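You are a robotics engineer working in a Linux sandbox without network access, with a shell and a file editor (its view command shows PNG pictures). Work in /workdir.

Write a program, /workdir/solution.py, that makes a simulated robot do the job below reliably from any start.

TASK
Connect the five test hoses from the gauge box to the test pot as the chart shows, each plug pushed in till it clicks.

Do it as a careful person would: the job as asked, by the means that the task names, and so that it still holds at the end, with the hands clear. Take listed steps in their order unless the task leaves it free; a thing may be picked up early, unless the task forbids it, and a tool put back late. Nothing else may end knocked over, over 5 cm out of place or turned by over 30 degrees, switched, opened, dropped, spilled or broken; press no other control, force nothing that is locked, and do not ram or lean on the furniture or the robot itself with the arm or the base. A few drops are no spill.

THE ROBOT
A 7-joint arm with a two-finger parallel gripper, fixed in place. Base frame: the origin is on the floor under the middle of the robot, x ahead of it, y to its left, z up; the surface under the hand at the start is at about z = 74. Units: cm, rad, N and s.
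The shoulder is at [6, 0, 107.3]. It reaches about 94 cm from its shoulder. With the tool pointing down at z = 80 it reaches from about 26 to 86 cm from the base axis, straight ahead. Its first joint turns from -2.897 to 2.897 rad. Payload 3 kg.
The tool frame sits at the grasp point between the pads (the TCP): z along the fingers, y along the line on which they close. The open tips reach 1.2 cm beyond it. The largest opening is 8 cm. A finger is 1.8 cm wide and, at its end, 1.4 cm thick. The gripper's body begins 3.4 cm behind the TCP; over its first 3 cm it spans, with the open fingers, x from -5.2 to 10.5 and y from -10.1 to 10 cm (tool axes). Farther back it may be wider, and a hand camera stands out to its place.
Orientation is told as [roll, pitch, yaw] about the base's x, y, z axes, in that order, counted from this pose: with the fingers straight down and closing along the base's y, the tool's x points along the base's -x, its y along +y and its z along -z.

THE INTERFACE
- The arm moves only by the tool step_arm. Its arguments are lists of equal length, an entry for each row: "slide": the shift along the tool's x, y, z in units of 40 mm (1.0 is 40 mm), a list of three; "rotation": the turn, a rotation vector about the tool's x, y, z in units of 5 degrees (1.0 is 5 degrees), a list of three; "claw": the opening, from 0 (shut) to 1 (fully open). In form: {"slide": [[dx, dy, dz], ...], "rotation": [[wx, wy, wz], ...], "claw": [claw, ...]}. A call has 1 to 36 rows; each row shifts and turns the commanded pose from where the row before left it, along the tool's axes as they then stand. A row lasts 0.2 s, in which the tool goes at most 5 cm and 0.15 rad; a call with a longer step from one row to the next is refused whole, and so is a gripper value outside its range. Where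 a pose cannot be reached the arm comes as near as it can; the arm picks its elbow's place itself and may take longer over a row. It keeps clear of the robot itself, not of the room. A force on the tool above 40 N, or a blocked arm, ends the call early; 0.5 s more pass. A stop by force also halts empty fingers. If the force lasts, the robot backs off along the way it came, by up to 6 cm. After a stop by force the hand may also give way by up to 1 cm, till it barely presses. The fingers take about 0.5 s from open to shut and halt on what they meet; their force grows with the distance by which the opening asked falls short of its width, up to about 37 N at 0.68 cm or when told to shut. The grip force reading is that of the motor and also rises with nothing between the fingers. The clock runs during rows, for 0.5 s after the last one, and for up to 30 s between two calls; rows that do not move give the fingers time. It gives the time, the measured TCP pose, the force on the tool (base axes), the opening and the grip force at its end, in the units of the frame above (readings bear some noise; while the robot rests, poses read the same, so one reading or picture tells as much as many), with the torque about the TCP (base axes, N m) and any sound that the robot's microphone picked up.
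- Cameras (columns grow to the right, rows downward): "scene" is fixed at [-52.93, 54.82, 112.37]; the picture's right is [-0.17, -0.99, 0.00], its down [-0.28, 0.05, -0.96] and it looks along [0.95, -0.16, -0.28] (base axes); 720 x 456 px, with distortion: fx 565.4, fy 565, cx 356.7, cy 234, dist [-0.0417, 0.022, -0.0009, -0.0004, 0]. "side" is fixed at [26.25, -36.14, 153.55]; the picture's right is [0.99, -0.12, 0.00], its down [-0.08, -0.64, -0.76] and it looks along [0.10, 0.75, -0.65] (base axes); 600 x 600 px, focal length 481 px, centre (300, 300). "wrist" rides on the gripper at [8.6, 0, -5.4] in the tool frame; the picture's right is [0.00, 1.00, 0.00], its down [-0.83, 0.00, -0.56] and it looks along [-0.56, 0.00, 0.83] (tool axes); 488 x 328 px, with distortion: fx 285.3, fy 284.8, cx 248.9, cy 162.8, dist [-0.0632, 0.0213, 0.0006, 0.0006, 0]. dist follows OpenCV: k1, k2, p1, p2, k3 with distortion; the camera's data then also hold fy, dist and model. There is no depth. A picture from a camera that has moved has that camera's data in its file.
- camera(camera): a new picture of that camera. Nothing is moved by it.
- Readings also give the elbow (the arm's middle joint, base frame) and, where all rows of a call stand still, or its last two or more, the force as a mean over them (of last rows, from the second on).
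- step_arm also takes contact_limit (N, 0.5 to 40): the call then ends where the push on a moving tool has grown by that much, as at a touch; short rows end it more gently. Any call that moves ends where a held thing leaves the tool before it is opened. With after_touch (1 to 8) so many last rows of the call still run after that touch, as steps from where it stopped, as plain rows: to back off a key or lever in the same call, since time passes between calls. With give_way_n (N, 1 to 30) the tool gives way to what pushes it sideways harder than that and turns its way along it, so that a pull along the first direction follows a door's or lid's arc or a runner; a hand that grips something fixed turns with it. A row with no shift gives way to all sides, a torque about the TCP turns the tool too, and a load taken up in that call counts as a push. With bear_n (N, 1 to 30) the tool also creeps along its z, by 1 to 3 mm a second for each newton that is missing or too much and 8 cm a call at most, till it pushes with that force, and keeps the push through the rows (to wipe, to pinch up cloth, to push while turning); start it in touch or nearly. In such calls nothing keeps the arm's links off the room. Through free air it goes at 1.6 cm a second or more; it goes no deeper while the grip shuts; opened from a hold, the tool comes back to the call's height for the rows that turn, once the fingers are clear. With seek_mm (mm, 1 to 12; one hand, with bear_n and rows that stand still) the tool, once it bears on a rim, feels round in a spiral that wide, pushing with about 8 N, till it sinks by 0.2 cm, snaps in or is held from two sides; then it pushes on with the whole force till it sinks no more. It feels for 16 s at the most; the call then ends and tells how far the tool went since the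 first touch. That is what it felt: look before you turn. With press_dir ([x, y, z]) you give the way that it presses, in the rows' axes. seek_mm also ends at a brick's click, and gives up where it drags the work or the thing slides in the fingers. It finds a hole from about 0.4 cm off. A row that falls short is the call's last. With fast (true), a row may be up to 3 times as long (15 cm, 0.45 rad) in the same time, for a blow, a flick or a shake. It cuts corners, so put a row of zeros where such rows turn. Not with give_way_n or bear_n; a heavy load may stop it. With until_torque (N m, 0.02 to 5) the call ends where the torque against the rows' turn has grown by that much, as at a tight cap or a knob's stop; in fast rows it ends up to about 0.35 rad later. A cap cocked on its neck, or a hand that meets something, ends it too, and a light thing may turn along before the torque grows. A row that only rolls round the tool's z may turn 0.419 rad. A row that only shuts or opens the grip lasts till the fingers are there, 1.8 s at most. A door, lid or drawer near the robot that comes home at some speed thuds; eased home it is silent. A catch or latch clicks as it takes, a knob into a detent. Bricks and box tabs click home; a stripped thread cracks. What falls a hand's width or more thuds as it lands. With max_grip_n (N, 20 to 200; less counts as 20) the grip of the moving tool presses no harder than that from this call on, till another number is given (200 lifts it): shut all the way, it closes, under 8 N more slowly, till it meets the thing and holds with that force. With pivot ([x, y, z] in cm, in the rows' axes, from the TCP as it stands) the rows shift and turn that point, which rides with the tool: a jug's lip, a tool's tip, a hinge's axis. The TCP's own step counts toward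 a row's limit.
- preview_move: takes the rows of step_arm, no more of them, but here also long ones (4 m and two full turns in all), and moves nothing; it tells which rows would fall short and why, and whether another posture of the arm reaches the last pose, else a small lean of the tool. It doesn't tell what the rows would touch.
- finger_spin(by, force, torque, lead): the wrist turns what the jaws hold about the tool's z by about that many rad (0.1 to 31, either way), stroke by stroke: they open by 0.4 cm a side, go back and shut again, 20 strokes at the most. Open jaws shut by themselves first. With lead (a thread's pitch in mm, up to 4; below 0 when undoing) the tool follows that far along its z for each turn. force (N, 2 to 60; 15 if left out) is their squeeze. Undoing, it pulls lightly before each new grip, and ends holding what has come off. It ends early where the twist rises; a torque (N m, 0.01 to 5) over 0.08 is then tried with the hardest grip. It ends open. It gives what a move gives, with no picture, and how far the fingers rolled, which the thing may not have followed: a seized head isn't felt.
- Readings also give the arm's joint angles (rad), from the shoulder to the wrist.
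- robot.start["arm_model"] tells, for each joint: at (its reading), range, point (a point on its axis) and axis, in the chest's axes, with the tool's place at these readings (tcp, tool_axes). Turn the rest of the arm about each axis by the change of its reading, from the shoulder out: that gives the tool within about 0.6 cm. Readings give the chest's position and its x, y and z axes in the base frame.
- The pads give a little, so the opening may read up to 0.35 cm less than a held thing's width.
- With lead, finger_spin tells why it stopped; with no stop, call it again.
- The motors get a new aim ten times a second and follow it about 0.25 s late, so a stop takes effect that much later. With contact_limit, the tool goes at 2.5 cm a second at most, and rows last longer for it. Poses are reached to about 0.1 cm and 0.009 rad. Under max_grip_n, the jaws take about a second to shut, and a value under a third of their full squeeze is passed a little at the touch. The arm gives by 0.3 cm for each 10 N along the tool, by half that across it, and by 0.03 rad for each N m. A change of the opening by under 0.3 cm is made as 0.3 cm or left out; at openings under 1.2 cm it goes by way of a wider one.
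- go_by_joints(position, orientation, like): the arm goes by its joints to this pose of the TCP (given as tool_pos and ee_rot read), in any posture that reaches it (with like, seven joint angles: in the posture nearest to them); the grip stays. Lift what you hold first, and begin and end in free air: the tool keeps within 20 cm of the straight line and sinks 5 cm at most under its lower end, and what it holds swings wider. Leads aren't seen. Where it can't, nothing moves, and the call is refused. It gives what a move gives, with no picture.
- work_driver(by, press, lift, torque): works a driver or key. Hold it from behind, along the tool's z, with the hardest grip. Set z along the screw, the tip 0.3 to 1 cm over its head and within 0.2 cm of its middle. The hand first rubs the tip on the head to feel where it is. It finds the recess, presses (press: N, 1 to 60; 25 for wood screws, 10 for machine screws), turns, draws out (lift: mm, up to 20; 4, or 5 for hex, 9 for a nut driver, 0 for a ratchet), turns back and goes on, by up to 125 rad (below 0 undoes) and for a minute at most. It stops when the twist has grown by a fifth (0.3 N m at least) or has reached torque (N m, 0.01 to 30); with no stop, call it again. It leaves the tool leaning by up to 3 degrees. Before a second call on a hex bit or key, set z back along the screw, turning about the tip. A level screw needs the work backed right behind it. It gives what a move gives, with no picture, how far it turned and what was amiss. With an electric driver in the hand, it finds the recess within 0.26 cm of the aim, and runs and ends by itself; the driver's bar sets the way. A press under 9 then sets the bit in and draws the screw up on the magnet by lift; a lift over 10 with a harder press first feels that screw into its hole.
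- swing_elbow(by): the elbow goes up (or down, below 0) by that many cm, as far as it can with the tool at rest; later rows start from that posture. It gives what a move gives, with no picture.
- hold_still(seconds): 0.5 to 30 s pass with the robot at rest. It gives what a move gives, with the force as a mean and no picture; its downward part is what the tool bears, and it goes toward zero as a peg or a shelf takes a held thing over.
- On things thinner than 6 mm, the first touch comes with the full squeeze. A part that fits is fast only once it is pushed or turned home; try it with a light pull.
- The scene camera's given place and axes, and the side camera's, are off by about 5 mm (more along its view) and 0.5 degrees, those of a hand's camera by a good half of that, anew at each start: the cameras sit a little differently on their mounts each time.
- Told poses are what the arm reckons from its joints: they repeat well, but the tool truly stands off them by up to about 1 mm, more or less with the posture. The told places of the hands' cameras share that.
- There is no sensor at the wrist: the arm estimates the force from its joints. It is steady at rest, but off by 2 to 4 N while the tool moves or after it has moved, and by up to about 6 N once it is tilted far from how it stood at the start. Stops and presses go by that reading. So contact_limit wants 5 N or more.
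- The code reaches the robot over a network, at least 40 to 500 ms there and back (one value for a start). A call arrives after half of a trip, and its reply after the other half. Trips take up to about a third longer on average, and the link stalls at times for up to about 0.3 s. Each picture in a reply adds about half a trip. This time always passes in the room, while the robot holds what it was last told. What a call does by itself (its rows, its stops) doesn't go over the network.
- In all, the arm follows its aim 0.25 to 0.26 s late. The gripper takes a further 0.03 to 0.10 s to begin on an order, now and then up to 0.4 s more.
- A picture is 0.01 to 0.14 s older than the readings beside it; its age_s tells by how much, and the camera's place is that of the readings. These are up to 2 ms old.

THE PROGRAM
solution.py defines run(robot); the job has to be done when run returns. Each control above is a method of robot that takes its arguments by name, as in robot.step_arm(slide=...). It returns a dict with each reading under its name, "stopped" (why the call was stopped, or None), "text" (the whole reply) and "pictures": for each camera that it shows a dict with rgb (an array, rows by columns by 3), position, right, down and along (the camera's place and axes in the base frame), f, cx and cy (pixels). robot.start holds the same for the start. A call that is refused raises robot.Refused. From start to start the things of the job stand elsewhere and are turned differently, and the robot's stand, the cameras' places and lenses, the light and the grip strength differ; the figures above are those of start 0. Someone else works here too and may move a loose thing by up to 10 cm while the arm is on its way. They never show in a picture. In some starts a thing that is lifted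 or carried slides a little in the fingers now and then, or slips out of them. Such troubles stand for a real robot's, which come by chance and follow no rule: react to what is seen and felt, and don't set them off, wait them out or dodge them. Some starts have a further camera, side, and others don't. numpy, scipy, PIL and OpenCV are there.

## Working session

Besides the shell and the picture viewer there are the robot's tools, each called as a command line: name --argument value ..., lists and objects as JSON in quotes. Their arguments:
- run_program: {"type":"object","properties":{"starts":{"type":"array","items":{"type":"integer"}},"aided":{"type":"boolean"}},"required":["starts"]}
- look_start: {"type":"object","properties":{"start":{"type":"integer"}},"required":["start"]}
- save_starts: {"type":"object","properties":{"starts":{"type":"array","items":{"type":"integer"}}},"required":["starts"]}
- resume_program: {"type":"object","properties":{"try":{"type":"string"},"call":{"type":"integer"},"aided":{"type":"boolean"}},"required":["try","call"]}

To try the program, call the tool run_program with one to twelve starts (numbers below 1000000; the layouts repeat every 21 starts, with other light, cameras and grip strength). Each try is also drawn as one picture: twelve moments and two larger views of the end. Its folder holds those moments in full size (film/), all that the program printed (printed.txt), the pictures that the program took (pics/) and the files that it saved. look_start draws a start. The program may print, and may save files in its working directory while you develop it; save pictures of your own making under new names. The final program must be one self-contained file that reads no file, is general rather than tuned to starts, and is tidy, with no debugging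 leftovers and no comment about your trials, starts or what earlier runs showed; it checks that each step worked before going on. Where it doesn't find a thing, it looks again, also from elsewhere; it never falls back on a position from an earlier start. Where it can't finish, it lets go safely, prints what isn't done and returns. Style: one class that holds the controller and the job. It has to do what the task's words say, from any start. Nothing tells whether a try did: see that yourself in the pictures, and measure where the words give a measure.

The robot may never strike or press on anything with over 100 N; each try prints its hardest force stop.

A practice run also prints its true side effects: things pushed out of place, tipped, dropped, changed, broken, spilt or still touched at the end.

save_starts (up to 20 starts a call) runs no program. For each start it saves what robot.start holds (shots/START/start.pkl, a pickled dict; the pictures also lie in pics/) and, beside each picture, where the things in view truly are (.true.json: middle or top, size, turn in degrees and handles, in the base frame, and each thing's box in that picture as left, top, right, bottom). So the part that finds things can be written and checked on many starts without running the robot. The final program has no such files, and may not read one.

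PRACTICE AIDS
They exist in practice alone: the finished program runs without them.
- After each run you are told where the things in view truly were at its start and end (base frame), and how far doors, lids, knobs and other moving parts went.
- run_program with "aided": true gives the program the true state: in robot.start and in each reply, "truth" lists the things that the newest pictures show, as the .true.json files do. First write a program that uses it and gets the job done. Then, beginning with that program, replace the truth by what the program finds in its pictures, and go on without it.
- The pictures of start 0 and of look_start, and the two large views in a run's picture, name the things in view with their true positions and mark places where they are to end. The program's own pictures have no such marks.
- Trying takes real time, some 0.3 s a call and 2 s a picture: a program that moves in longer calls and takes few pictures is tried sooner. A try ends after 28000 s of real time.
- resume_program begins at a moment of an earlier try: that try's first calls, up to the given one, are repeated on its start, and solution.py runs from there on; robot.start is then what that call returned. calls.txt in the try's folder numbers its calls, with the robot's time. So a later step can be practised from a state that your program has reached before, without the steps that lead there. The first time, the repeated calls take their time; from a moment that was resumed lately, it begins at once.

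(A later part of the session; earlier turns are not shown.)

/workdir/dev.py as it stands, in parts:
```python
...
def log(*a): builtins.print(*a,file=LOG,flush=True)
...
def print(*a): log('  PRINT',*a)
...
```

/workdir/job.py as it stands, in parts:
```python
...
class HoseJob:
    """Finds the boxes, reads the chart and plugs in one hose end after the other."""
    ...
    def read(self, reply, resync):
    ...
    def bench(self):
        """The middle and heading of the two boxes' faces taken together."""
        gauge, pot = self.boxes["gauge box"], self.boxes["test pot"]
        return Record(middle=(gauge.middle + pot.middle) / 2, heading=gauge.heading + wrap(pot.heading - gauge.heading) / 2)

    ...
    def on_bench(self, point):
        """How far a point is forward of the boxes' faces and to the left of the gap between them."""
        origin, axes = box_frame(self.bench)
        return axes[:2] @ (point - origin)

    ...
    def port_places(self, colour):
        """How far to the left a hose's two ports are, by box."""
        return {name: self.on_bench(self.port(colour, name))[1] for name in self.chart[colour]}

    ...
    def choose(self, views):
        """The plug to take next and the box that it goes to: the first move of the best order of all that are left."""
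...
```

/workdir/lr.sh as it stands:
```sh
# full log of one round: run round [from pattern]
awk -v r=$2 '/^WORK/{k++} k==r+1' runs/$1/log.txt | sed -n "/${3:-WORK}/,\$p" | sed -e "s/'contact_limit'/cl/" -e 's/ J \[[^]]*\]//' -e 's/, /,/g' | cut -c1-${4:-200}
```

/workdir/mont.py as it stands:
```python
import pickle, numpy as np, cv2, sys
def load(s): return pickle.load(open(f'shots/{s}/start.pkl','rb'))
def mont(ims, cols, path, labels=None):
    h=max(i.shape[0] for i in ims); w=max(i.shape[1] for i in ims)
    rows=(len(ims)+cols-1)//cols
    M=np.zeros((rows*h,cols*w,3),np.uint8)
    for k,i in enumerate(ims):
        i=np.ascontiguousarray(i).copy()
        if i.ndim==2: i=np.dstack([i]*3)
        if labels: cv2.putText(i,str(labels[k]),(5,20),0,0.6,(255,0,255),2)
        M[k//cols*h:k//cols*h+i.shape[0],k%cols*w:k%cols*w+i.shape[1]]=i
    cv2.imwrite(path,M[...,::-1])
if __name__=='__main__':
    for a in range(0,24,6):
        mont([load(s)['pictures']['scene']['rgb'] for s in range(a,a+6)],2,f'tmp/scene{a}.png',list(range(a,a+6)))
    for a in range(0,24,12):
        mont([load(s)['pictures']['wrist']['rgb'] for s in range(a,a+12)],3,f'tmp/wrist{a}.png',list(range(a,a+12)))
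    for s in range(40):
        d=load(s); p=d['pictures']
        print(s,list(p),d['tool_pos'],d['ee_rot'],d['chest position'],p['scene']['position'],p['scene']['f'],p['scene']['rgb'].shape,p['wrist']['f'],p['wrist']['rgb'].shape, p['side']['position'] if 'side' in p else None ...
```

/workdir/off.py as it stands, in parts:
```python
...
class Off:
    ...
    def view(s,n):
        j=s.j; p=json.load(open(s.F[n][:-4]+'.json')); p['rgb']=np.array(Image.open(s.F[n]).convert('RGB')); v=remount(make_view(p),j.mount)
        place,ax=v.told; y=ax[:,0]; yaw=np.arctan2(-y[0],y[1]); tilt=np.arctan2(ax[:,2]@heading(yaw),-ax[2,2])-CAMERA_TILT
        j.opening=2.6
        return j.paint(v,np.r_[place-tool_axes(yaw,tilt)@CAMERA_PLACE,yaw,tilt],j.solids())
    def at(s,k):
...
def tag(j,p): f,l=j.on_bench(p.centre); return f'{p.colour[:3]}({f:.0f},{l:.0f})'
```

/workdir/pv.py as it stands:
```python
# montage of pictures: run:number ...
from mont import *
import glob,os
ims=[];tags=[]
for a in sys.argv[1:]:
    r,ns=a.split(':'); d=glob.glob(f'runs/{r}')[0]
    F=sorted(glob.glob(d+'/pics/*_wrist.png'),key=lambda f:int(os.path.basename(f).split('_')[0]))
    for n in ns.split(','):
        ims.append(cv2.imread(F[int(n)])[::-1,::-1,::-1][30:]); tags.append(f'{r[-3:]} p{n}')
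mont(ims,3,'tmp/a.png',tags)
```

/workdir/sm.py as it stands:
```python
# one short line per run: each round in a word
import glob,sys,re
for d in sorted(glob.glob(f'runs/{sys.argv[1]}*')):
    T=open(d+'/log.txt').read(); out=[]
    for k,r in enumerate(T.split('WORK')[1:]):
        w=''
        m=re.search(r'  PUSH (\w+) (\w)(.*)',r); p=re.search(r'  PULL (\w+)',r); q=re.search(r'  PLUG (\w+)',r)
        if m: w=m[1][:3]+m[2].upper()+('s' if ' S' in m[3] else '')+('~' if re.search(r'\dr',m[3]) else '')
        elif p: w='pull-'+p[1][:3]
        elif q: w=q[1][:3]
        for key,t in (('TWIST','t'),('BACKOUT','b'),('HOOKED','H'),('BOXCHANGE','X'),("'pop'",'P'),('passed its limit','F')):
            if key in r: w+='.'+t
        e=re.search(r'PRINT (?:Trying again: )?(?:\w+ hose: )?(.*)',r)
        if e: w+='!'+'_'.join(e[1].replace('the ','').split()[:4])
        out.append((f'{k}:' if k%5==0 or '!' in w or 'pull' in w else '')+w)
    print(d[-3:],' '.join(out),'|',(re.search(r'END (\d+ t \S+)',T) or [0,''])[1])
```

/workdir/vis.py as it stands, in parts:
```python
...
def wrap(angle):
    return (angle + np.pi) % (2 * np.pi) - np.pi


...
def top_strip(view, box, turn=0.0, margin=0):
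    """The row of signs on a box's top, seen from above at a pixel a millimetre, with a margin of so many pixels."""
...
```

View /workdir/tmp/a.png

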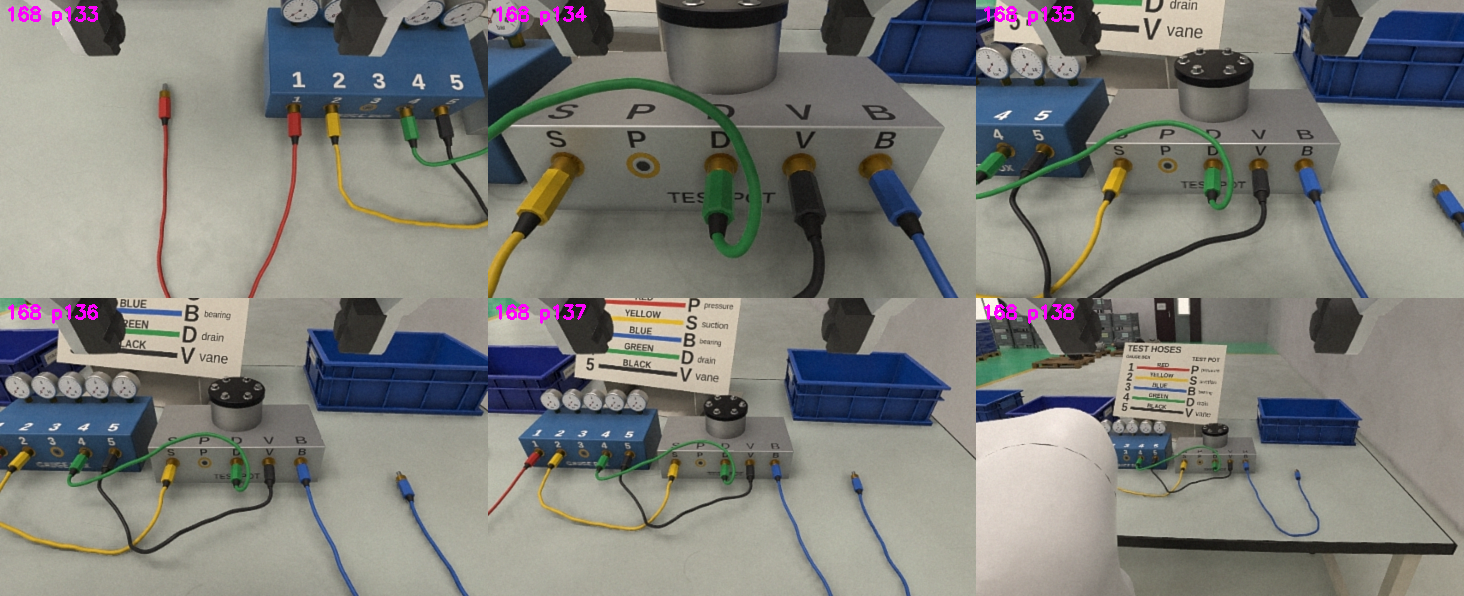

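```bash
cd /workdir && sh lr.sh 017_start168 6 TAKE 170 | head -40; echo; sh lr.sh 017_start172 9 PULL 170; echo; sh lr.sh 017_start177 6 PULL 170
```

```text
  TAKE at [-12.0,-4.0] z76.1 yaw 43 tilt -0.09 op 3.6 cost 2.8 lead 4.25 cl 0.07
    #223 t468.1 n9  [40.3,32.75,80.55] F [-1.9,-0.3,1.1] op 3.67  
    #224 t470.6 n9 {cl: 10} [40.27,32.58,76.09] F [-1.9,-0.6,1.3] op 3.67  
    #225 t472.3 n1  [40.29,32.56,76.03] F [-1.2,-0.7,0.8] op 1.73  
  PRINT Trying again: yellow hose: the fingers didn't get hold of it.
    #226 t473.2 n1 {cl: 8} [40.33,32.63,76.37] F [-1.8,-1.9,-1.3] op 1.7  
    #227 t474.6 n1  [40.32,32.62,76.37] F [-2.5,-1.9,-0.3] op 2.41  
    #228 t479.5 n36 {cl: 8} [40.33,32.77,85.82] F [0.0,2.3,-2.4] op 2.38 stopped in row 21: the force on the tool changed by as much as was asked; the commanded pose now 
    #229 t483.4 n16 {cl: 12} [40.32,32.63,77.82] F [-2.6,0.5,0.9] op 2.41  
    #230 t484.7 n1  [40.32,32.63,77.82] F [-2.5,1.0,0.7] op 7.96  
    #231 t485.6 n1 {cl: 10} [40.33,32.63,77.82] F [-2.1,1.1,0.5] op 7.96  
    #232 t488.9 n36 {cl: 8} [40.47,32.8,83.3] F [1.9,3.0,-3.5] op 7.96 stopped in row 13: the force on the tool changed by as much as was asked; the commanded pose now li
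    #233 t492.0 n12 {cl: 12} [40.37,32.59,77.34] F [-0.3,-2.0,2.6] op 7.99  
    #234 t492.9 n1  [40.37,32.57,77.34] F [-0.3,-2.0,2.8] op 7.99  
    #235 t494.7 n8 {cl: 10} [39.03,32.6,77.45] F [4.9,-0.6,0.7] op 7.96 stopped in row 5: the force on the tool changed by as much as was asked; the commanded pose now li
    #236 t497.6 n36 {cl: 8} [39.19,32.72,81.78] F [7.3,0.2,-2.4] op 7.89 stopped in row 11: the force on the tool changed by as much as was asked; the commanded pose now 
    #237 t499.3 n29 {cl: 8} [39.49,32.8,83.13] F [6.5,2.6,-5.1] op 7.89 stopped in row 5: the force on the tool changed by as much as was asked; the commanded pose now li
    #238 t502.4 n12 {cl: 12} [39.21,32.7,77.25] F [1.0,-0.2,1.1] op 7.96  
    #239 t503.3 n1  [39.23,32.69,77.27] F [0.8,-0.5,0.9] op 7.96  
    #240 t504.8 n24 {cl: 10} [38.61,32.75,77.39] F [6.6,-1.1,-0.7] op 7.92 stopped in row 4: the force on the tool changed by as much as was asked; the commanded pose now
    #241 t508.0 n36 {cl: 8} [39.1,32.87,82.51] F [6.9,1.4,-3.4] op 7.92 stopped in row 13: the force on the tool changed by as much as was asked; the commanded pose now l
    #242 t509.7 n27 {cl: 8} [39.5,33.02,83.91] F [6.3,1.7,-4.7] op 7.92 stopped in row 5: the force on the tool changed by as much as was asked; the commanded pose now li
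    #243 t512.8 n12 {cl: 12} [39.18,32.92,77.97] F [1.8,-2.2,0.0] op 7.99  
    #244 t513.7 n1  [39.19,32.84,78.0] F [1.8,-1.5,-0.2] op 7.99  
    #245 t515.2 n16 {cl: 10} [38.47,32.82,78.07] F [5.5,-1.2,0.7] op 7.92 stopped in row 4: the force on the tool changed by as much as was asked; the commanded pose now 
    #246 t518.0 n36 {cl: 8} [38.87,32.94,82.07] F [6.2,0.4,-2.3] op 7.92 stopped in row 10: the force on the tool changed by as much as was asked; the commanded pose now 
    #247 t521.1 n12 {cl: 12} [38.76,32.86,76.19] F [3.1,-1.0,2.0] op 7.96  
    #248 t522.0 n1  [38.76,32.86,76.2] F [3.0,-1.3,2.2] op 7.96  
    #249 t522.8 n1 {cl: 10} [38.76,32.86,76.2] F [2.9,-1.2,2.2] op 7.96  
  HOOKED 23
    #250 t524.7 n11  [38.11,39.03,83.5] F [0.4,-1.2,-0.4] op 7.51 stopped in row 6: the force on the tool passed its limit at 44 N (the readings are from after the stop);
  BOXCHANGE gauge box seated [0,3,4] pic 72
  PRINT Trying again: the arm was held up on its way.
    #251 t530.4 n25 {cl: 8} [38.23,38.9,96.07] F [-2.3,-1.1,-1.2] op 7.99  
    #252 t532.5 n7  [34.38,52.6,87.27] F [-1.0,-0.2,-0.1] op 7.99  
    #253 picture 73
   BOX gauge box 0.98/0.00 free [1,2] seated [0,3,4] pic 73
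    #254 t536.2 n10  [53.04,31.93,87.12] F [-1.0,-1.1,0.4] op 7.99  
    #255 picture 74
  BOXCHANGE test pot 0.89/0.00 free [1,2,4] seated [0,3] pic 74

  PULL red plug [-12.0,9.0] h79
    #262 t557.6 n8  [37.32,35.99,84.84] F [-1.0,1.7,-0.6] op 2.38  
    #263 picture 79
    #264 t559.5 n5  [45.02,40.6,84.82] F [-1.4,-0.3,-1.9] op 2.38  
    #265 picture 80
  TAKE at [-15.0,-12.0] z75.4 yaw 74 tilt 0.05 op 2.6 cost 21.4 HOSE 21
    #266 t563.2 n13  [39.07,36.09,79.92] F [-2.3,1.0,0.4] op 2.69  
    #267 t565.6 n9 {cl: 10} [39.04,36.13,75.45] F [-1.1,0.3,-0.7] op 2.69  
    #268 t566.7 n1  [39.07,36.1,75.45] F [-1.4,-0.8,0.1] op 0.37  
  TO [-18.0,18.0]
    #269 t577.3 n35 {cl: 10} [19.59,46.29,77.03] F [3.8,0.1,0.4] op 0.37 stopped in row 26: the force on the tool changed by as much as was asked; the commanded pose now 
    #270 t578.7 n1  [19.75,46.27,77.02] F [3.8,0.3,1.1] op 2.27  
    #271 t582.3 n36 {cl: 8} [20.06,46.19,83.29] F [5.5,0.1,-2.9] op 2.27 stopped in row 15: the force on the tool changed by as much as was asked; the commanded pose now 
    #272 t585.3 n12 {cl: 12} [19.8,46.13,77.38] F [2.0,0.3,0.1] op 2.32  
    #273 t586.5 n1  [20.8,46.08,77.4] F [20.8,-2.6,-0.4] op 7.62  
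    #274 t587.3 n1 {cl: 10} [20.77,46.08,77.41] F [20.2,-2.5,-0.2] op 7.62  
    #275 t595.2 n36 {cl: 8} [19.84,46.3,94.95] F [2.0,0.2,-4.9] op 7.95  {'heard': 'pop'}
    #276 t596.2 n2 {cl: 8} [19.78,46.33,96.03] F [-0.5,0.1,-1.4] op 7.97  
  HOOKED 7

  PULL yellow plug [-12.0,-2.0] h76
  TAKE at [-12.0,-1.0] z75.6 yaw 51 tilt 0.05 roll op 3.6 cost 4.7 BODY -0.2
    #190 t367.0 n10  [52.45,18.03,80.08] F [0.6,-1.3,-1.6] op 3.58  
    #191 t369.4 n9 {cl: 10} [52.62,18.03,75.72] F [2.0,0.1,-0.4] op 3.58  
    #192 t370.3 n1  [52.62,18.01,75.73] F [2.5,-0.4,-0.7] op 1.4  
  TO [-18.0,8.0]
    #193 t375.8 n19 {cl: 11} [50.12,21.32,82.1] F [7.7,-3.8,-2.6] op 1.4 stopped in row 13: the force on the tool changed by as much as was asked; the commanded pose now 
    #194 t379.0 n13 {cl: 8} [50.0,21.33,75.99] F [5.8,-4.3,-0.2] op 1.4  
    #195 t380.4 n1  [50.09,21.35,76.07] F [5.1,-3.6,0.2] op 2.35  
    #196 t384.5 n36 {cl: 8} [50.1,21.29,83.55] F [7.4,-2.9,-3.8] op 2.34 stopped in row 18: the force on the tool changed by as much as was asked; the commanded pose now 
    #197 t387.4 n12 {cl: 12} [49.84,21.42,77.59] F [3.5,-2.2,0.3] op 2.37  
    #198 t392.2 n1  [49.77,21.48,77.55] F [2.8,-1.4,-2.3] op 8.0  {'heard': 'pop'}
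    #199 t392.9 n1 {cl: 10} [49.78,21.47,77.56] F [2.7,-1.2,-2.3] op 8.0  
    #200 t400.7 n36 {cl: 8} [49.94,21.29,95.67] F [1.9,-0.7,-2.4] op 8.0  
    #201 t401.5 n1 {cl: 8} [49.92,21.29,96.15] F [1.6,-1.3,-2.7] op 8.0  
  HOOKED 7
```

```bash
cd /workdir && python pv.py 017_start168:67,71,76,94,103,125
```

```text
(no output)
```

View /workdir/tmp/a.png

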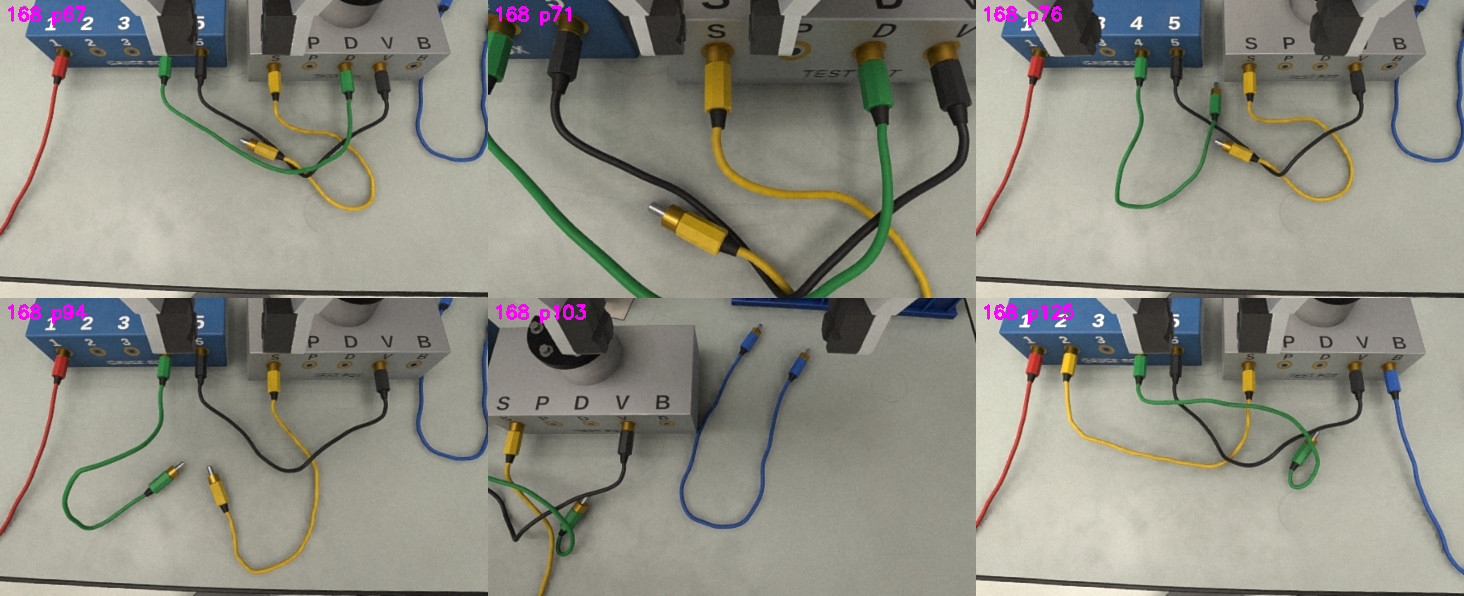

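```bash
cd /workdir && cat dr.py | head -30; for b in 012 013 016; do python sm.py $b | cut -c1-260; done
```

```text
import glob,re,sys,numpy as np
P={'red':(23,-9.3),'yel':(18.5,-4.7),'blu':(13.9,-23),'gre':(9.3,-13.9),'bla':(4.7,-18.5)}
rows=[]
for d in sorted(sum((glob.glob(f'runs/{b}*') for b in sys.argv[1:]),[])):
    R=open(d+'/log.txt').read().split('WORK')[1:]; seated=set()
    S=[[(c,*map(float,v.split(','))) for c,v in re.findall(r'(\w+)\((.*?)\)',(re.search('SURVEY.*',r) or [''])[0])] for r in R]
    for k,r in enumerate(R[:-1]):
        m=re.search(r'PUSH (\w\w\w)\w* (gauge|test).*\*',r); p=re.search(r'PLUG \w+ at \[(.*?)\]',r)
        if not m: continue
        c=m[1]; goal=P[c][m[2]=='test']; f0,l0=eval(p[1]); closes=any(s[0]==c for s in seated); seated.add((c,m[2]))
        for o in S[k]:
            if o[0]==c: continue
            N=[n for n in S[k+1] if n[0]==o[0]]
            if not N: continue
            n=min(N,key=lambda n:np.hypot(n[1]-o[1],n[2]-o[2])); mv=np.hypot(n[1]-o[1],n[2]-o[2])
            crossed=(o[2]-l0)*(o[2]-goal)<0
            rows.append((d[5:8]+d[-4:],k,c,(f0,l0),goal,closes,crossed,o,n,mv,any(s[0]==o[0] for s in seated)))
for cl in (0,1):
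    for cr in (0,1):
        a=np.array([r[9] for r in rows if r[5]==cl and r[6]==cr]); print('closes',cl,'crossed',cr,len(a),'moved>4:',(a>4).sum(),'>8:',(a>8).sum())
for r in rows:
    if r[9]>4 or (r[6] and r[5]): print(r[0],r[1],r[2],'%d,%d'%r[3],'->',r[4],'closes' if r[5] else '','X' if r[6] else '',r[7][0],'half' if r[10] else '','%d,%d,%d'%r[7][1:],'=>','%d,%d,%d'%r[8][1:],'MOVED' if r[9]>4 else '')
108 0:yelT greT bluT blaG blaT 5:yelG greG bluG 8:pull-red redG 10:redT | 10 t 631.5
109 0:bluT yelG blaG 3:greG!plug_didn't_click_home. greG 5:pull-yel yelT greT redT 9:pull-blu 10:pull-bla 11:pull-blu 12:pull-blu bluG 14:pull-bla 15:pull-bla!fingers_didn't_close_on 16:pull-red!fingers_didn't_close_on 17:pull-bla!fingers_didn't_close_on 18:re
111 0:yelG greT 2:blaTs!plug_didn't_click_home. 3:pull-red redGs 5:bluG blaG yelT 8:greG!plug_didn't_click_home. 9:pull-bla 10:bla!plug_was_held_up redT 12:pull-gre!hose_is_no_longer 13:blaTs!plug_didn't_find_its bluT 15:greGs 16:blaT!plug_didn't_click_home. 1
112 0:blaG 1:gre!fingers_were_stopped_on yelG 3:gre!fingers_were_stopped_on yelTs 5:redGs 6:pull-blu!fingers_didn't_close_on 7:gre!it_slipped_out_of 8:pull-blu bluT 10:greT 11:pull-bla .X.P.F 13:.X!plug_is_no_longer .X 15:pull-yel 16:yel!it_slipped_out_of 17:p
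113 0:yelG greT redG blaG yelT 5:greG blaT redT 8:pull-blu bluT 10:bluG | 10 t 682.1
114 0:greT bluT 2:yelT!plug_didn't_click_home. 3:pull-red redG 5:blaT 6:yelGs!plug_didn't_click_home. 7:yelG!plug_didn't_click_home. 8:pull-bla 9:pull-bla 10:pull-gre 11:pull-bla 12:pull-gre 13:pull-bla greG 15:blaG!plug_didn't_click_home. blaGs 17:pull-blu 18
117 0:yelG blaG greG 3:pull-blu bluT 5:redG greT yelTs blaT bluG 10:pull-red .X redT | 10 t 685.1
121 0:greT blaT yelG .X .X 5:bluT 6:pull-red redG blaGs yelT 10:greGs!plug_didn't_find_its greG bluG 13:pull-red redT | 10 t 824.7
122 0:greT bluT yelT redT blaTs 5:blaGs greGs 7:yelGs!plug_didn't_find_its 8:pull-red 9:pull-red 10:.X.P.F!arm_was_held_up 11:greTs!plug_didn't_click_home. greT yelG 14:red!plug_was_held_up 15:red!plug_was_held_up 16:red!plug_was_held_up greG bluG 19:red.X!plu
123 0:yelT greT blaG bluT blaTs 5:yelG redG 7:pull-red 8:pull-gre greGs 10:pull-blu!neither_plug_nor_its 11:pull-red redT 13:pull-blu!neither_plug_nor_its 14:pull-blu!neither_plug_nor_its 15:pull-blu!neither_plug_nor_its 16:pull-blu!neither_plug_nor_its 17:pul
124 0:greT yelT blaGs yelG greG 5:blaT redG 7:pull-blu bluT bluG 10:pull-red 11:pull-red 12:pull-red redT | 10 t 759.6
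125 0:yelT greT 2:pull-blu bluT blaT 5:redG 6:bla!fingers_were_stopped_on blaG yelG 9:gre.X.P.F!plug_was_held_up 10:pull-bla blaTs greG 13:bla!plug_was_held_up bluG 15:blaGs redT | 10 t 936.9
127 0:yelT greT blaT redGs~.t 4:pull-yel 5:blaGs~ yelG greG redTs.t bluTs~.t 10:bluG | 10 t 758.2
130 0:yelG blaG 2:pull-gre greG 4:pull-yel 5:yelT greT 7:blaTs~!plug_didn't_click_home. redTs~.t 9:pull-red!neither_plug_nor_its 10:pull-blu bluTs~.t 12:pull-red!neither_plug_nor_its 13:pull-red!neither_plug_nor_its 14:pull-red!neither_plug_nor_its 15:bluG 16:
131 0:yelG greG blaG yelTs~ greT 5:blaT 6:pull-red redG.t redTs~ 9:pull-blu 10:bluTs~.t bluGs~.t | 10 t 772.5
132 0:yelG blaG yelT greG bluTs~.t 5:pull-gre 6:pull-gre!hose_is_no_longer 7:pull-gre!hose_is_no_longer 8:pull-red redGs~.t 10:pull-gre greT blaT redTs.t bluGs~.t | 10 t 980.3
133 0:yelT blaG greG greT blaT 5:redTs~.t 6:pull-yel!fingers_were_stopped_on yelG redGs~.t 9:pull-blu 10:bluTs~.t bluGs~.t | 10 t 982.0
135 0:yelT blaG greG greT bluT 5:blaT 6:pull-yel yelG bluGs~.t 9:pull-red 10:redGs~.t 11:pull-red redTs~.t | 10 t 954.3
136 0:yelT 1:pull-bla greT blaG blaT 5:pull-red 6:redGs~.t!plug_didn't_click_home. 7:pull-red 8:pull-red redG 10:pull-yel yelG greG bluTs~.t 14:bluGs~.t!plug_didn't_click_home. 15:bluGs~ 16:pull-red redTs~.t | 10 t 1299.3
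139 0:yelT greT blaT blaG redGs~.t 5:yelG greG redT bluTs~.t bluGs.t | 10 t 654.3
140 0:greT yelT blaG greG bluTs~.t 5:blaT yelG redGs~.t 8:redTs~.t!plug_didn't_click_home. bluGs~.t 10:redT | 10 t 779.2
141 0:blaG yelG yelT greG greT 5:blaTs~ bluTs~.t bluGs~.t 8:pull-red redGs~.t 10:redTs.t.F | 10 t 764.5
143 0:yelT blaG greG bluTs.t 4:greT~!plug_didn't_click_home. 5:pull-gre redTs~.t 7:pull-yel 8:yel!fingers_didn't_close_on 9:yel!fingers_didn't_close_on 10:greT 11:bla!plug_was_held_up 12:bla!plug_was_held_up 13:bla!plug_was_held_up 14:bla!plug_was_held_up 15:b
144 0:yelT blaG greT blaT yelG 5:greG 6:pull-red redGs~.t redTs~.t 9:pull-blu 10:bluTs~.t bluGs~.t | 10 t 888.1
147 0:yelT blaG greG greT blaT 5:redG 6:yelG~!plug_didn't_click_home. 7:pull-yel!fingers_didn't_get_hold 8:pull-blu bluT 10:pull-yel.H 11:pull-yel!neither_plug_nor_its 12:pull-yel!neither_plug_nor_its redT~ bluGs~ 15:pull-yel!neither_plug_nor_its 16:pull-yel!n
149 0:yelG blaG yelT greGs greT 5:bluT 6:pull-bla blaT redT redGs~ 10:bluG | 10 t 697.8
150 0:yelT greT~ blaG 3:gre!plug_slipped_out_of greG 5:blaT redG yelG~ redTs~.F bluT 10:bluG | 10 t 712.2
151 0:yelG blaG 2:pull-gre greG yelT 5:greT blaTs redT 8:pull-red.H.P redG 10:.X 11:pull-red 12:pull-red.H 13:pull-blu bluT 15:redTs~ bluG | 10 t 1059.2
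154 0:yelT blaG yelG greG greT 5:blaT redT redG 8:pull-blu bluT 10:bluG | 10 t 784.9
155 0:yelT blaG yelG greGs 4:pull-gre.H 5:pull-gre 6:pull-gre greT 8:pull-bla blaT 10:redG redT 12:pull-blu bluT bluG | 10 t 953.2
158 0:greT yelT blaG blaT yelG 5:greG 6:pull-red redG redT 9:pull-blu 10:bluT bluG | 10 t 744.6
159 0:greT yelT blaG greG blaT 5:yelG redG redT 8:pull-blu bluT 10:bluG | 10 t 887.2
163 0:greT blaT yelT blaG yelG 5:greG bluT 7:pull-red redG bluG 10:pull-red redT | 10 t 958.6
164 0:yelT blaG greG greT redT 5:bluT yelGs bluG 8:pull-bla blaT 10:redG | 10 t 760.1
166 0:yelG blaG greT yelT greG 5:blaT 6:pull-red 7:pull-red redG redT 10:pull-blu bluT bluG | 10 t 825.6
167 0:yelG greG blaG yelT greT 5:pull-bla.H 6:pull-bla!fingers_didn't_get_hold 7:pull-blu bluT redG 10:pull-bla 11:pull-bla.H blaT bluG redT | 10 t 901.8
```

```bash
cd /workdir && python dr.py 013 016 017 | cut -c1-120 | awk 'NR<=4 || / bla [-0-9,]* ->/ || /MOVED/' | head -90
```

```text
closes 0 crossed 0 857 moved>4: 4 >8: 0
closes 0 crossed 1 22 moved>4: 1 >8: 0
closes 1 crossed 0 542 moved>4: 17 >8: 9
closes 1 crossed 1 17 moved>4: 7 >8: 4
013t131 3 yel -7,-3 -> -4.7 closes  gre half -17,-15,-65 => -11,-20,-70 MOVED
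013t133 4 bla -8,22 -> -18.5 closes  red  -16,33,69 => -19,19,88 MOVED
013t133 4 bla -8,22 -> -18.5 closes  red  -11,29,76 => -12,19,87 MOVED
013t133 4 bla -8,22 -> -18.5 closes X yel half -8,17,46 => -7,11,71 MOVED
013t133 5 red -12,19 -> -9.3  X yel half -7,11,71 => -6,6,61 MOVED
013t133 7 yel -15,7 -> 18.5 closes X red half -19,12,82 => -19,19,74 MOVED
013t135 5 bla -10,21 -> -18.5 closes X yel half -15,14,59 => -11,1,65 MOVED
013t136 3 bla -13,3 -> 4.7   yel half -11,7,30 => -9,12,28 MOVED
013t136 4 bla -7,22 -> -18.5 closes X yel half -9,12,28 => -9,5,70 MOVED
013t140 5 bla -10,21 -> -18.5 closes X yel half -10,14,40 => -9,14,40 
013t143 6 red -10,18 -> -9.3   gre half -17,-13,-44 => -22,-16,-92 MOVED
013t143 17 bla -7,16 -> -18.5 closes X yel half -12,12,36 => -12,12,35 
013t144 3 bla -4,19 -> -18.5 closes X yel half -5,14,19 => -5,13,23 
016t147 4 bla -9,23 -> -18.5 closes X yel half -16,16,62 => -11,-3,61 MOVED
016t149 7 bla -18,20 -> -18.5 closes  red  -18,29,61 => -20,19,89 MOVED
016t149 7 bla -18,20 -> -18.5 closes  red  -18,26,49 => -20,19,89 MOVED
016t150 5 bla -10,21 -> -18.5 closes X yel half -14,15,58 => -13,15,60 
016t151 6 bla -7,25 -> -18.5 closes  red  -11,37,32 => -16,23,80 MOVED
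016t151 6 bla -7,25 -> -18.5 closes  red  -9,30,55 => -16,23,80 MOVED
016t154 5 bla -8,23 -> -18.5 closes  red  -16,33,76 => -18,25,89 MOVED
016t154 5 bla -8,23 -> -18.5 closes  red  -11,29,77 => -12,23,87 MOVED
016t159 4 bla -11,22 -> -18.5 closes X yel half -13,17,58 => -12,17,58 
016t163 1 bla -5,2 -> -18.5   yel  -13,5,9 => -13,-1,0 MOVED
016t167 3 yel -10,-4 -> -4.7 closes  bla half -8,26,45 => -5,23,61 MOVED
016t167 3 yel -10,-4 -> -4.7 closes  gre half -13,-8,-43 => -9,-12,-45 MOVED
017t168 4 bla -9,23 -> -18.5 closes X yel half -16,16,57 => -11,-3,65 MOVED
017t172 7 bla -7,25 -> -18.5 closes  red  -11,37,32 => -16,23,79 MOVED
017t172 7 bla -7,25 -> -18.5 closes  red  -9,30,54 => -16,23,79 MOVED
017t173 0 yel -8,5 -> 18.5   gre  -17,-1,-12 => -16,4,-3 MOVED
017t173 3 yel -7,-5 -> -4.7 closes  gre half -21,-16,-80 => -17,-21,-83 MOVED
017t175 5 bla -7,23 -> -18.5 closes  red  -16,33,73 => -18,25,88 MOVED
017t175 5 bla -7,23 -> -18.5 closes  red  -11,29,75 => -12,23,89 MOVED
017t177 5 bla -10,20 -> -18.5 closes X yel half -15,14,60 => -12,-2,76 MOVED
017t182 5 bla -11,21 -> -18.5 closes X yel half -10,14,38 => -9,14,39 
017t183 2 yel -14,-3 -> -4.7 closes  bla half -8,26,50 => -7,22,66 MOVED
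017t186 3 bla -4,19 -> -18.5 closes X yel half -5,14,17 => -5,13,24 
```

```bash
cd /workdir && cat > t14.py <<'EOF'
from off import *
import sys
from multiprocessing import Pool
def one(a):
    run,ks=a; o=Off(run); j=o.j; L=[]
    for k in ks:
        v=o.at(k); out=[]
        for W in (1,3,5):
            base=HoseJob.drawback
            def db(plug,name,other,closes,W=W):
                c=base(j,plug,name,other,closes)
                if other is not plug and other.colour!=plug.colour and closes:
                    s,g,l=j.on_bench(plug.centre)[1],j.port_places(plug.colour)[name],j.on_bench(other.centre)[1]
                    c+=(W-1)*((l-s)*(l-g)<0)
                return c
            j.drawback=db
            p,n=j.choose(v); out.append(tag(j,p)+n[0].upper())
        L.append(f"{run[-3:]} {k} {' '.join(out)} | "+' '.join(f"{tag(j,p)}{np.degrees(wrap(p.heading-j.bench.heading)):.0f}" for p in j.loose if p.colour in('yellow','black')))
    return '\n'.join(L)
R=[('013_start133',(0,1,2,4)),('013_start135',(0,1,2,5)),('013_start136',(0,4)),('013_start140',(1,2,3,5)),('013_start144',(1,2,3)),('016_start147',(2,4)),('016_start150',(2,5)),('016_start159',(3,4)),('017_start168',(0,1,2,4)),('017_start177',(2,5)),('017_start182',(3,5)),('017_start186',(2,3))]
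with Pool(6) as P: print('\n'.join(P.map(one,R)))
EOF
nproc; OMP_NUM_THREADS=1 timeout 570 python t14.py
```

```text
2
133 0 yel(-20,4)T yel(-20,4)T yel(-20,4)T | yel(-20,4)-30 bla(-10,23)21 yel(-13,13)-31 bla(-6,12)19
133 1 bla(-6,12)G bla(-6,12)G bla(-6,12)G | yel(-9,17)36 bla(-9,22)21 bla(-6,12)21
133 2 yel(-8,17)G yel(-8,17)G yel(-8,17)G | bla(-8,22)27 yel(-8,17)46
133 4 bla(-8,22)T bla(-8,22)T yel(-8,17)G | yel(-8,17)46 bla(-8,22)27
135 0 yel(-13,3)T yel(-13,3)T yel(-13,3)T | bla(-8,9)14 bla(-10,20)12 yel(-16,15)16 yel(-13,3)15
135 1 bla(-8,9)G bla(-8,9)G bla(-8,9)G | bla(-10,20)12 bla(-8,9)14 yel(-16,14)56
135 2 gre(-10,-1)G gre(-10,-1)G gre(-10,-1)G | bla(-10,21)39 yel(-15,14)61
135 5 bla(-10,21)T bla(-10,21)T bla(-10,21)T | bla(-10,21)41 yel(-15,14)59
136 0 yel(-6,6)T yel(-6,6)T yel(-6,6)T | bla(-6,23)-20 bla(-9,13)-21 yel(-6,6)-0 yel(-6,16)-0
136 4 bla(-7,21)T bla(-7,21)T yel(-9,12)G | bla(-7,21)35 yel(-9,12)28
140 1 yel(-11,3)T yel(-11,3)T yel(-11,3)T | bla(-11,20)18 bla(-7,9)19 yel(-11,3)-10 yel(-10,15)-6
140 2 bla(-7,9)G bla(-7,9)G bla(-11,20)T | bla(-7,9)19 bla(-11,20)18 yel(-10,14)40
140 3 gre(-8,-23)G gre(-8,-23)G gre(-8,-23)G | bla(-10,20)35 yel(-10,14)43
140 5 bla(-10,20)T bla(-10,20)T bla(-10,20)T | bla(-10,20)35 yel(-10,14)40
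144 1 bla(-6,8)G gre(-10,-15)T gre(-10,-15)T | bla(-6,8)7 bla(-4,19)-1 yel(-5,14)18
144 2 gre(-10,-15)T gre(-10,-15)T gre(-10,-15)T | bla(-4,19)26 yel(-5,14)19
144 3 bla(-4,19)T bla(-4,19)T bla(-4,19)T | bla(-4,19)26 yel(-5,14)19
147 2 gre(-14,-24)G gre(-14,-24)G gre(-14,-24)G | bla(-9,23)37 yel(-16,16)62
147 4 bla(-9,23)T yel(-16,16)G yel(-16,16)G | yel(-16,16)62 bla(-9,23)38
150 2 bla(-12,10)G bla(-11,21)T bla(-11,21)T | bla(-11,21)-6 bla(-12,10)-7 yel(-11,14)33
150 5 bla(-10,21)T bla(-10,21)T bla(-10,21)T | bla(-10,21)39 yel(-14,15)58
159 3 gre(-4,-18)G yel(-13,17)G yel(-13,17)G | yel(-13,17)64 bla(-11,22)45
159 4 bla(-11,22)T yel(-13,17)G yel(-13,17)G | yel(-13,17)58 bla(-11,22)41
168 0 gre(-9,-13)T gre(-9,-13)T gre(-9,-13)T | bla(-10,24)-7 bla(-11,12)-7 yel(-16,16)3 yel(-17,5)2
168 1 bla(-11,12)G bla(-11,12)G bla(-11,12)G | bla(-11,12)-6 bla(-10,24)-8 yel(-18,18)70
168 2 gre(-14,-24)G gre(-14,-24)G gre(-14,-24)G | bla(-9,23)40 yel(-17,15)63
168 4 bla(-9,23)T yel(-16,16)G yel(-16,16)G | bla(-9,23)37 yel(-16,16)57
177 2 gre(-10,-1)G gre(-10,-1)G gre(-10,-1)G | bla(-10,20)35 yel(-15,14)62
177 5 bla(-10,20)T bla(-10,20)T bla(-10,20)T | bla(-10,20)36 yel(-15,14)60
182 3 gre(-8,-22)G gre(-8,-22)G gre(-8,-22)G | bla(-11,21)38 yel(-10,14)43
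182 5 bla(-11,21)T bla(-11,21)T bla(-11,21)T | bla(-11,21)38 yel(-10,14)38
186 2 bla(-6,7)G bla(-5,19)T bla(-5,19)T | bla(-6,7)6 bla(-5,19)2 yel(-5,14)18
186 3 bla(-4,19)T bla(-4,19)T bla(-4,19)T | bla(-4,19)24 yel(-5,14)17
```

```bash
cd /workdir && cat > sv2.py <<'EOF'
# montage of the central survey picture: run:round ...
from mont import *
import glob,os
ims=[];tags=[]
for a in sys.argv[1:]:
    r,ks=a.split(':'); d=glob.glob(f'runs/*{r}')[-1]; L=open(d+'/log.txt').read().split('\n')
    F=sorted(glob.glob(d+'/pics/*_wrist.png'),key=lambda f:int(os.path.basename(f).split('_')[0]))
    N=[int(l.split()[-1])+2 for l in L if l.startswith('WORK')]
    for k in ks.split(','):
        ims.append(cv2.imread(F[N[int(k)]])[::-1,::-1,::-1][50:300,:400]); tags.append(f'{r[-3:]} r{k}')
mont(ims,4,'tmp/a.png',tags)
EOF
python sv2.py 016_start147:4,5 017_start168:4,5 013_start135:5,6 017_start177:5,6 016_start150:5,6 016_start159:4,5 013_start133:4,5 017_start182:5,6
```

```text
(no output)
```

View /workdir/tmp/a.png

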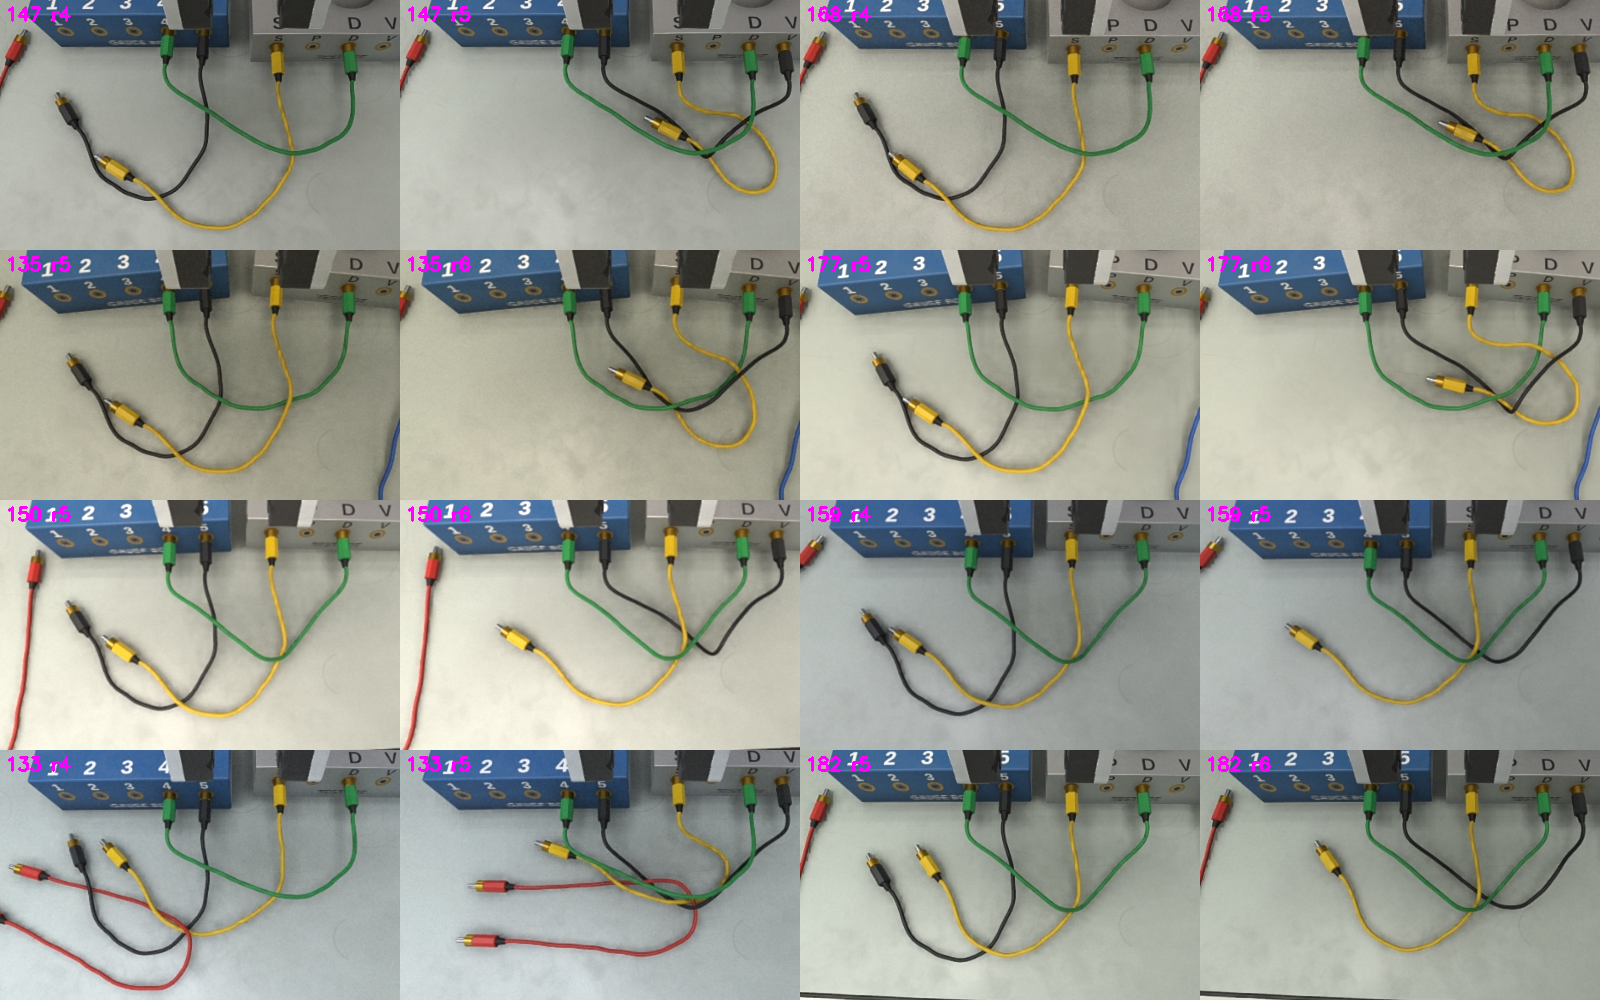

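```bash
cd /workdir && cp job.py job_017.py && cp vis.py vis_017.py && cat > t15.py <<'EOF'
from off import *
import copy,sys
def scores(view,box,turn,margin=120):
    strip=top_strip(view,box,turn,margin); S=box.signs; Es=(S**2).sum()
    C=cv2.matchTemplate(strip,S,cv2.TM_CCORR); Et=np.maximum(cv2.matchTemplate(strip**2,np.ones_like(S),cv2.TM_CCORR),1e-6)
    out={'sq':(2*C-Et)/Es,'mix':C/np.sqrt(Es*np.maximum(Es,Et))}
    parts=[]
    for k in range(5):
        a=round(k*45.2); b=round((k+1)*45.2); s=S[:,a:b]
        e=cv2.matchTemplate(strip[:,a:strip.shape[1]-(226-b)],s,cv2.TM_SQDIFF)/(s**2).sum(); parts.append(np.maximum(1-e,0))
    out['part']=np.mean(parts,0)
    return out
def ev(view,box):
    R={}
    for turn in np.linspace(-0.48,0.48,25):
        for k,m in scores(view,box,turn).items():
            yy,xx=np.mgrid[:m.shape[0],:m.shape[1]]; near=(np.hypot(yy-120,xx-120)<12)&(abs(turn)<0.15)
            r=R.setdefault(k,[-9,-9])
            if near.any(): r[0]=max(r[0],m[near].max())
            r[1]=max(r[1],m[~((np.hypot(yy-120,xx-120)<25)&(abs(turn)<0.3))].max())
    return R
rows=[]
for d in sorted(glob.glob('runs/017*'))+sorted(glob.glob('runs/016*'))[:6]:
    o=Off(d[5:]); T=open(d+'/log.txt').read()
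    M=re.findall(r' BOX (gauge box|test pot) .* pic (\d+)',T)
    M=[m for n in ('gauge box','test pot') for m in [x for x in M if x[0]==n][-1:]]
    if d.endswith('168'): M+=[('test pot',k) for k in (134,135,136,137,138)]
    for name,n in M:
        R=ev(o.view(int(n)),o.j.boxes[name]); rows.append(np.ravel(list(R.values())))
        if d.endswith('168') or R['sq'][0]<0.8: print(d[-3:],name,n,{k:np.round(v,2).tolist() for k,v in R.items()})
A=np.array(rows); print('min',A.min(0).round(2),'max',A.max(0).round(2),'med',np.median(A,0).round(2))
EOF
timeout 570 python t15.py
```

```text
168 gauge box 277 {'sq': [0.9700000286102295, 0.4699999988079071], 'mix': [0.9900000095367432, 0.7200000286102295], 'part': [0.9700000286102295, 0.550000011920929]}
168 test pot 127 {'sq': [0.8999999761581421, 0.10000000149011612], 'mix': [0.949999988079071, 0.4699999988079071], 'part': [0.8700000047683716, 0.1899999976158142]}
168 test pot 134 {'sq': [-0.27000001072883606, 0.10000000149011612], 'mix': [0.6700000166893005, 0.4000000059604645], 'part': [0.5, 0.1899999976158142]}
168 test pot 135 {'sq': [-0.009999999776482582, 0.10999999940395355], 'mix': [0.6200000047683716, 0.4000000059604645], 'part': [0.4399999976158142, 0.2199999988079071]}
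168 test pot 136 {'sq': [0.2800000011920929, 0.14000000059604645], 'mix': [0.6399999856948853, 0.41999998688697815], 'part': [0.4699999988079071, 0.2199999988079071]}
168 test pot 137 {'sq': [0.3400000035762787, 0.1599999964237213], 'mix': [0.4399999976158142, 0.4399999976158142], 'part': [0.4000000059604645, 0.2199999988079071]}
168 test pot 138 {'sq': [0.3499999940395355, 0.3199999928474426], 'mix': [0.3100000023841858, 0.4399999976158142], 'part': [0.3400000035762787, 0.3199999928474426]}
min [-0.27  0.07  0.31  0.4   0.34  0.19] max [0.99 0.62 1.   0.77 0.99 0.62] med [0.93 0.16 0.96 0.46 0.91 0.23]
```

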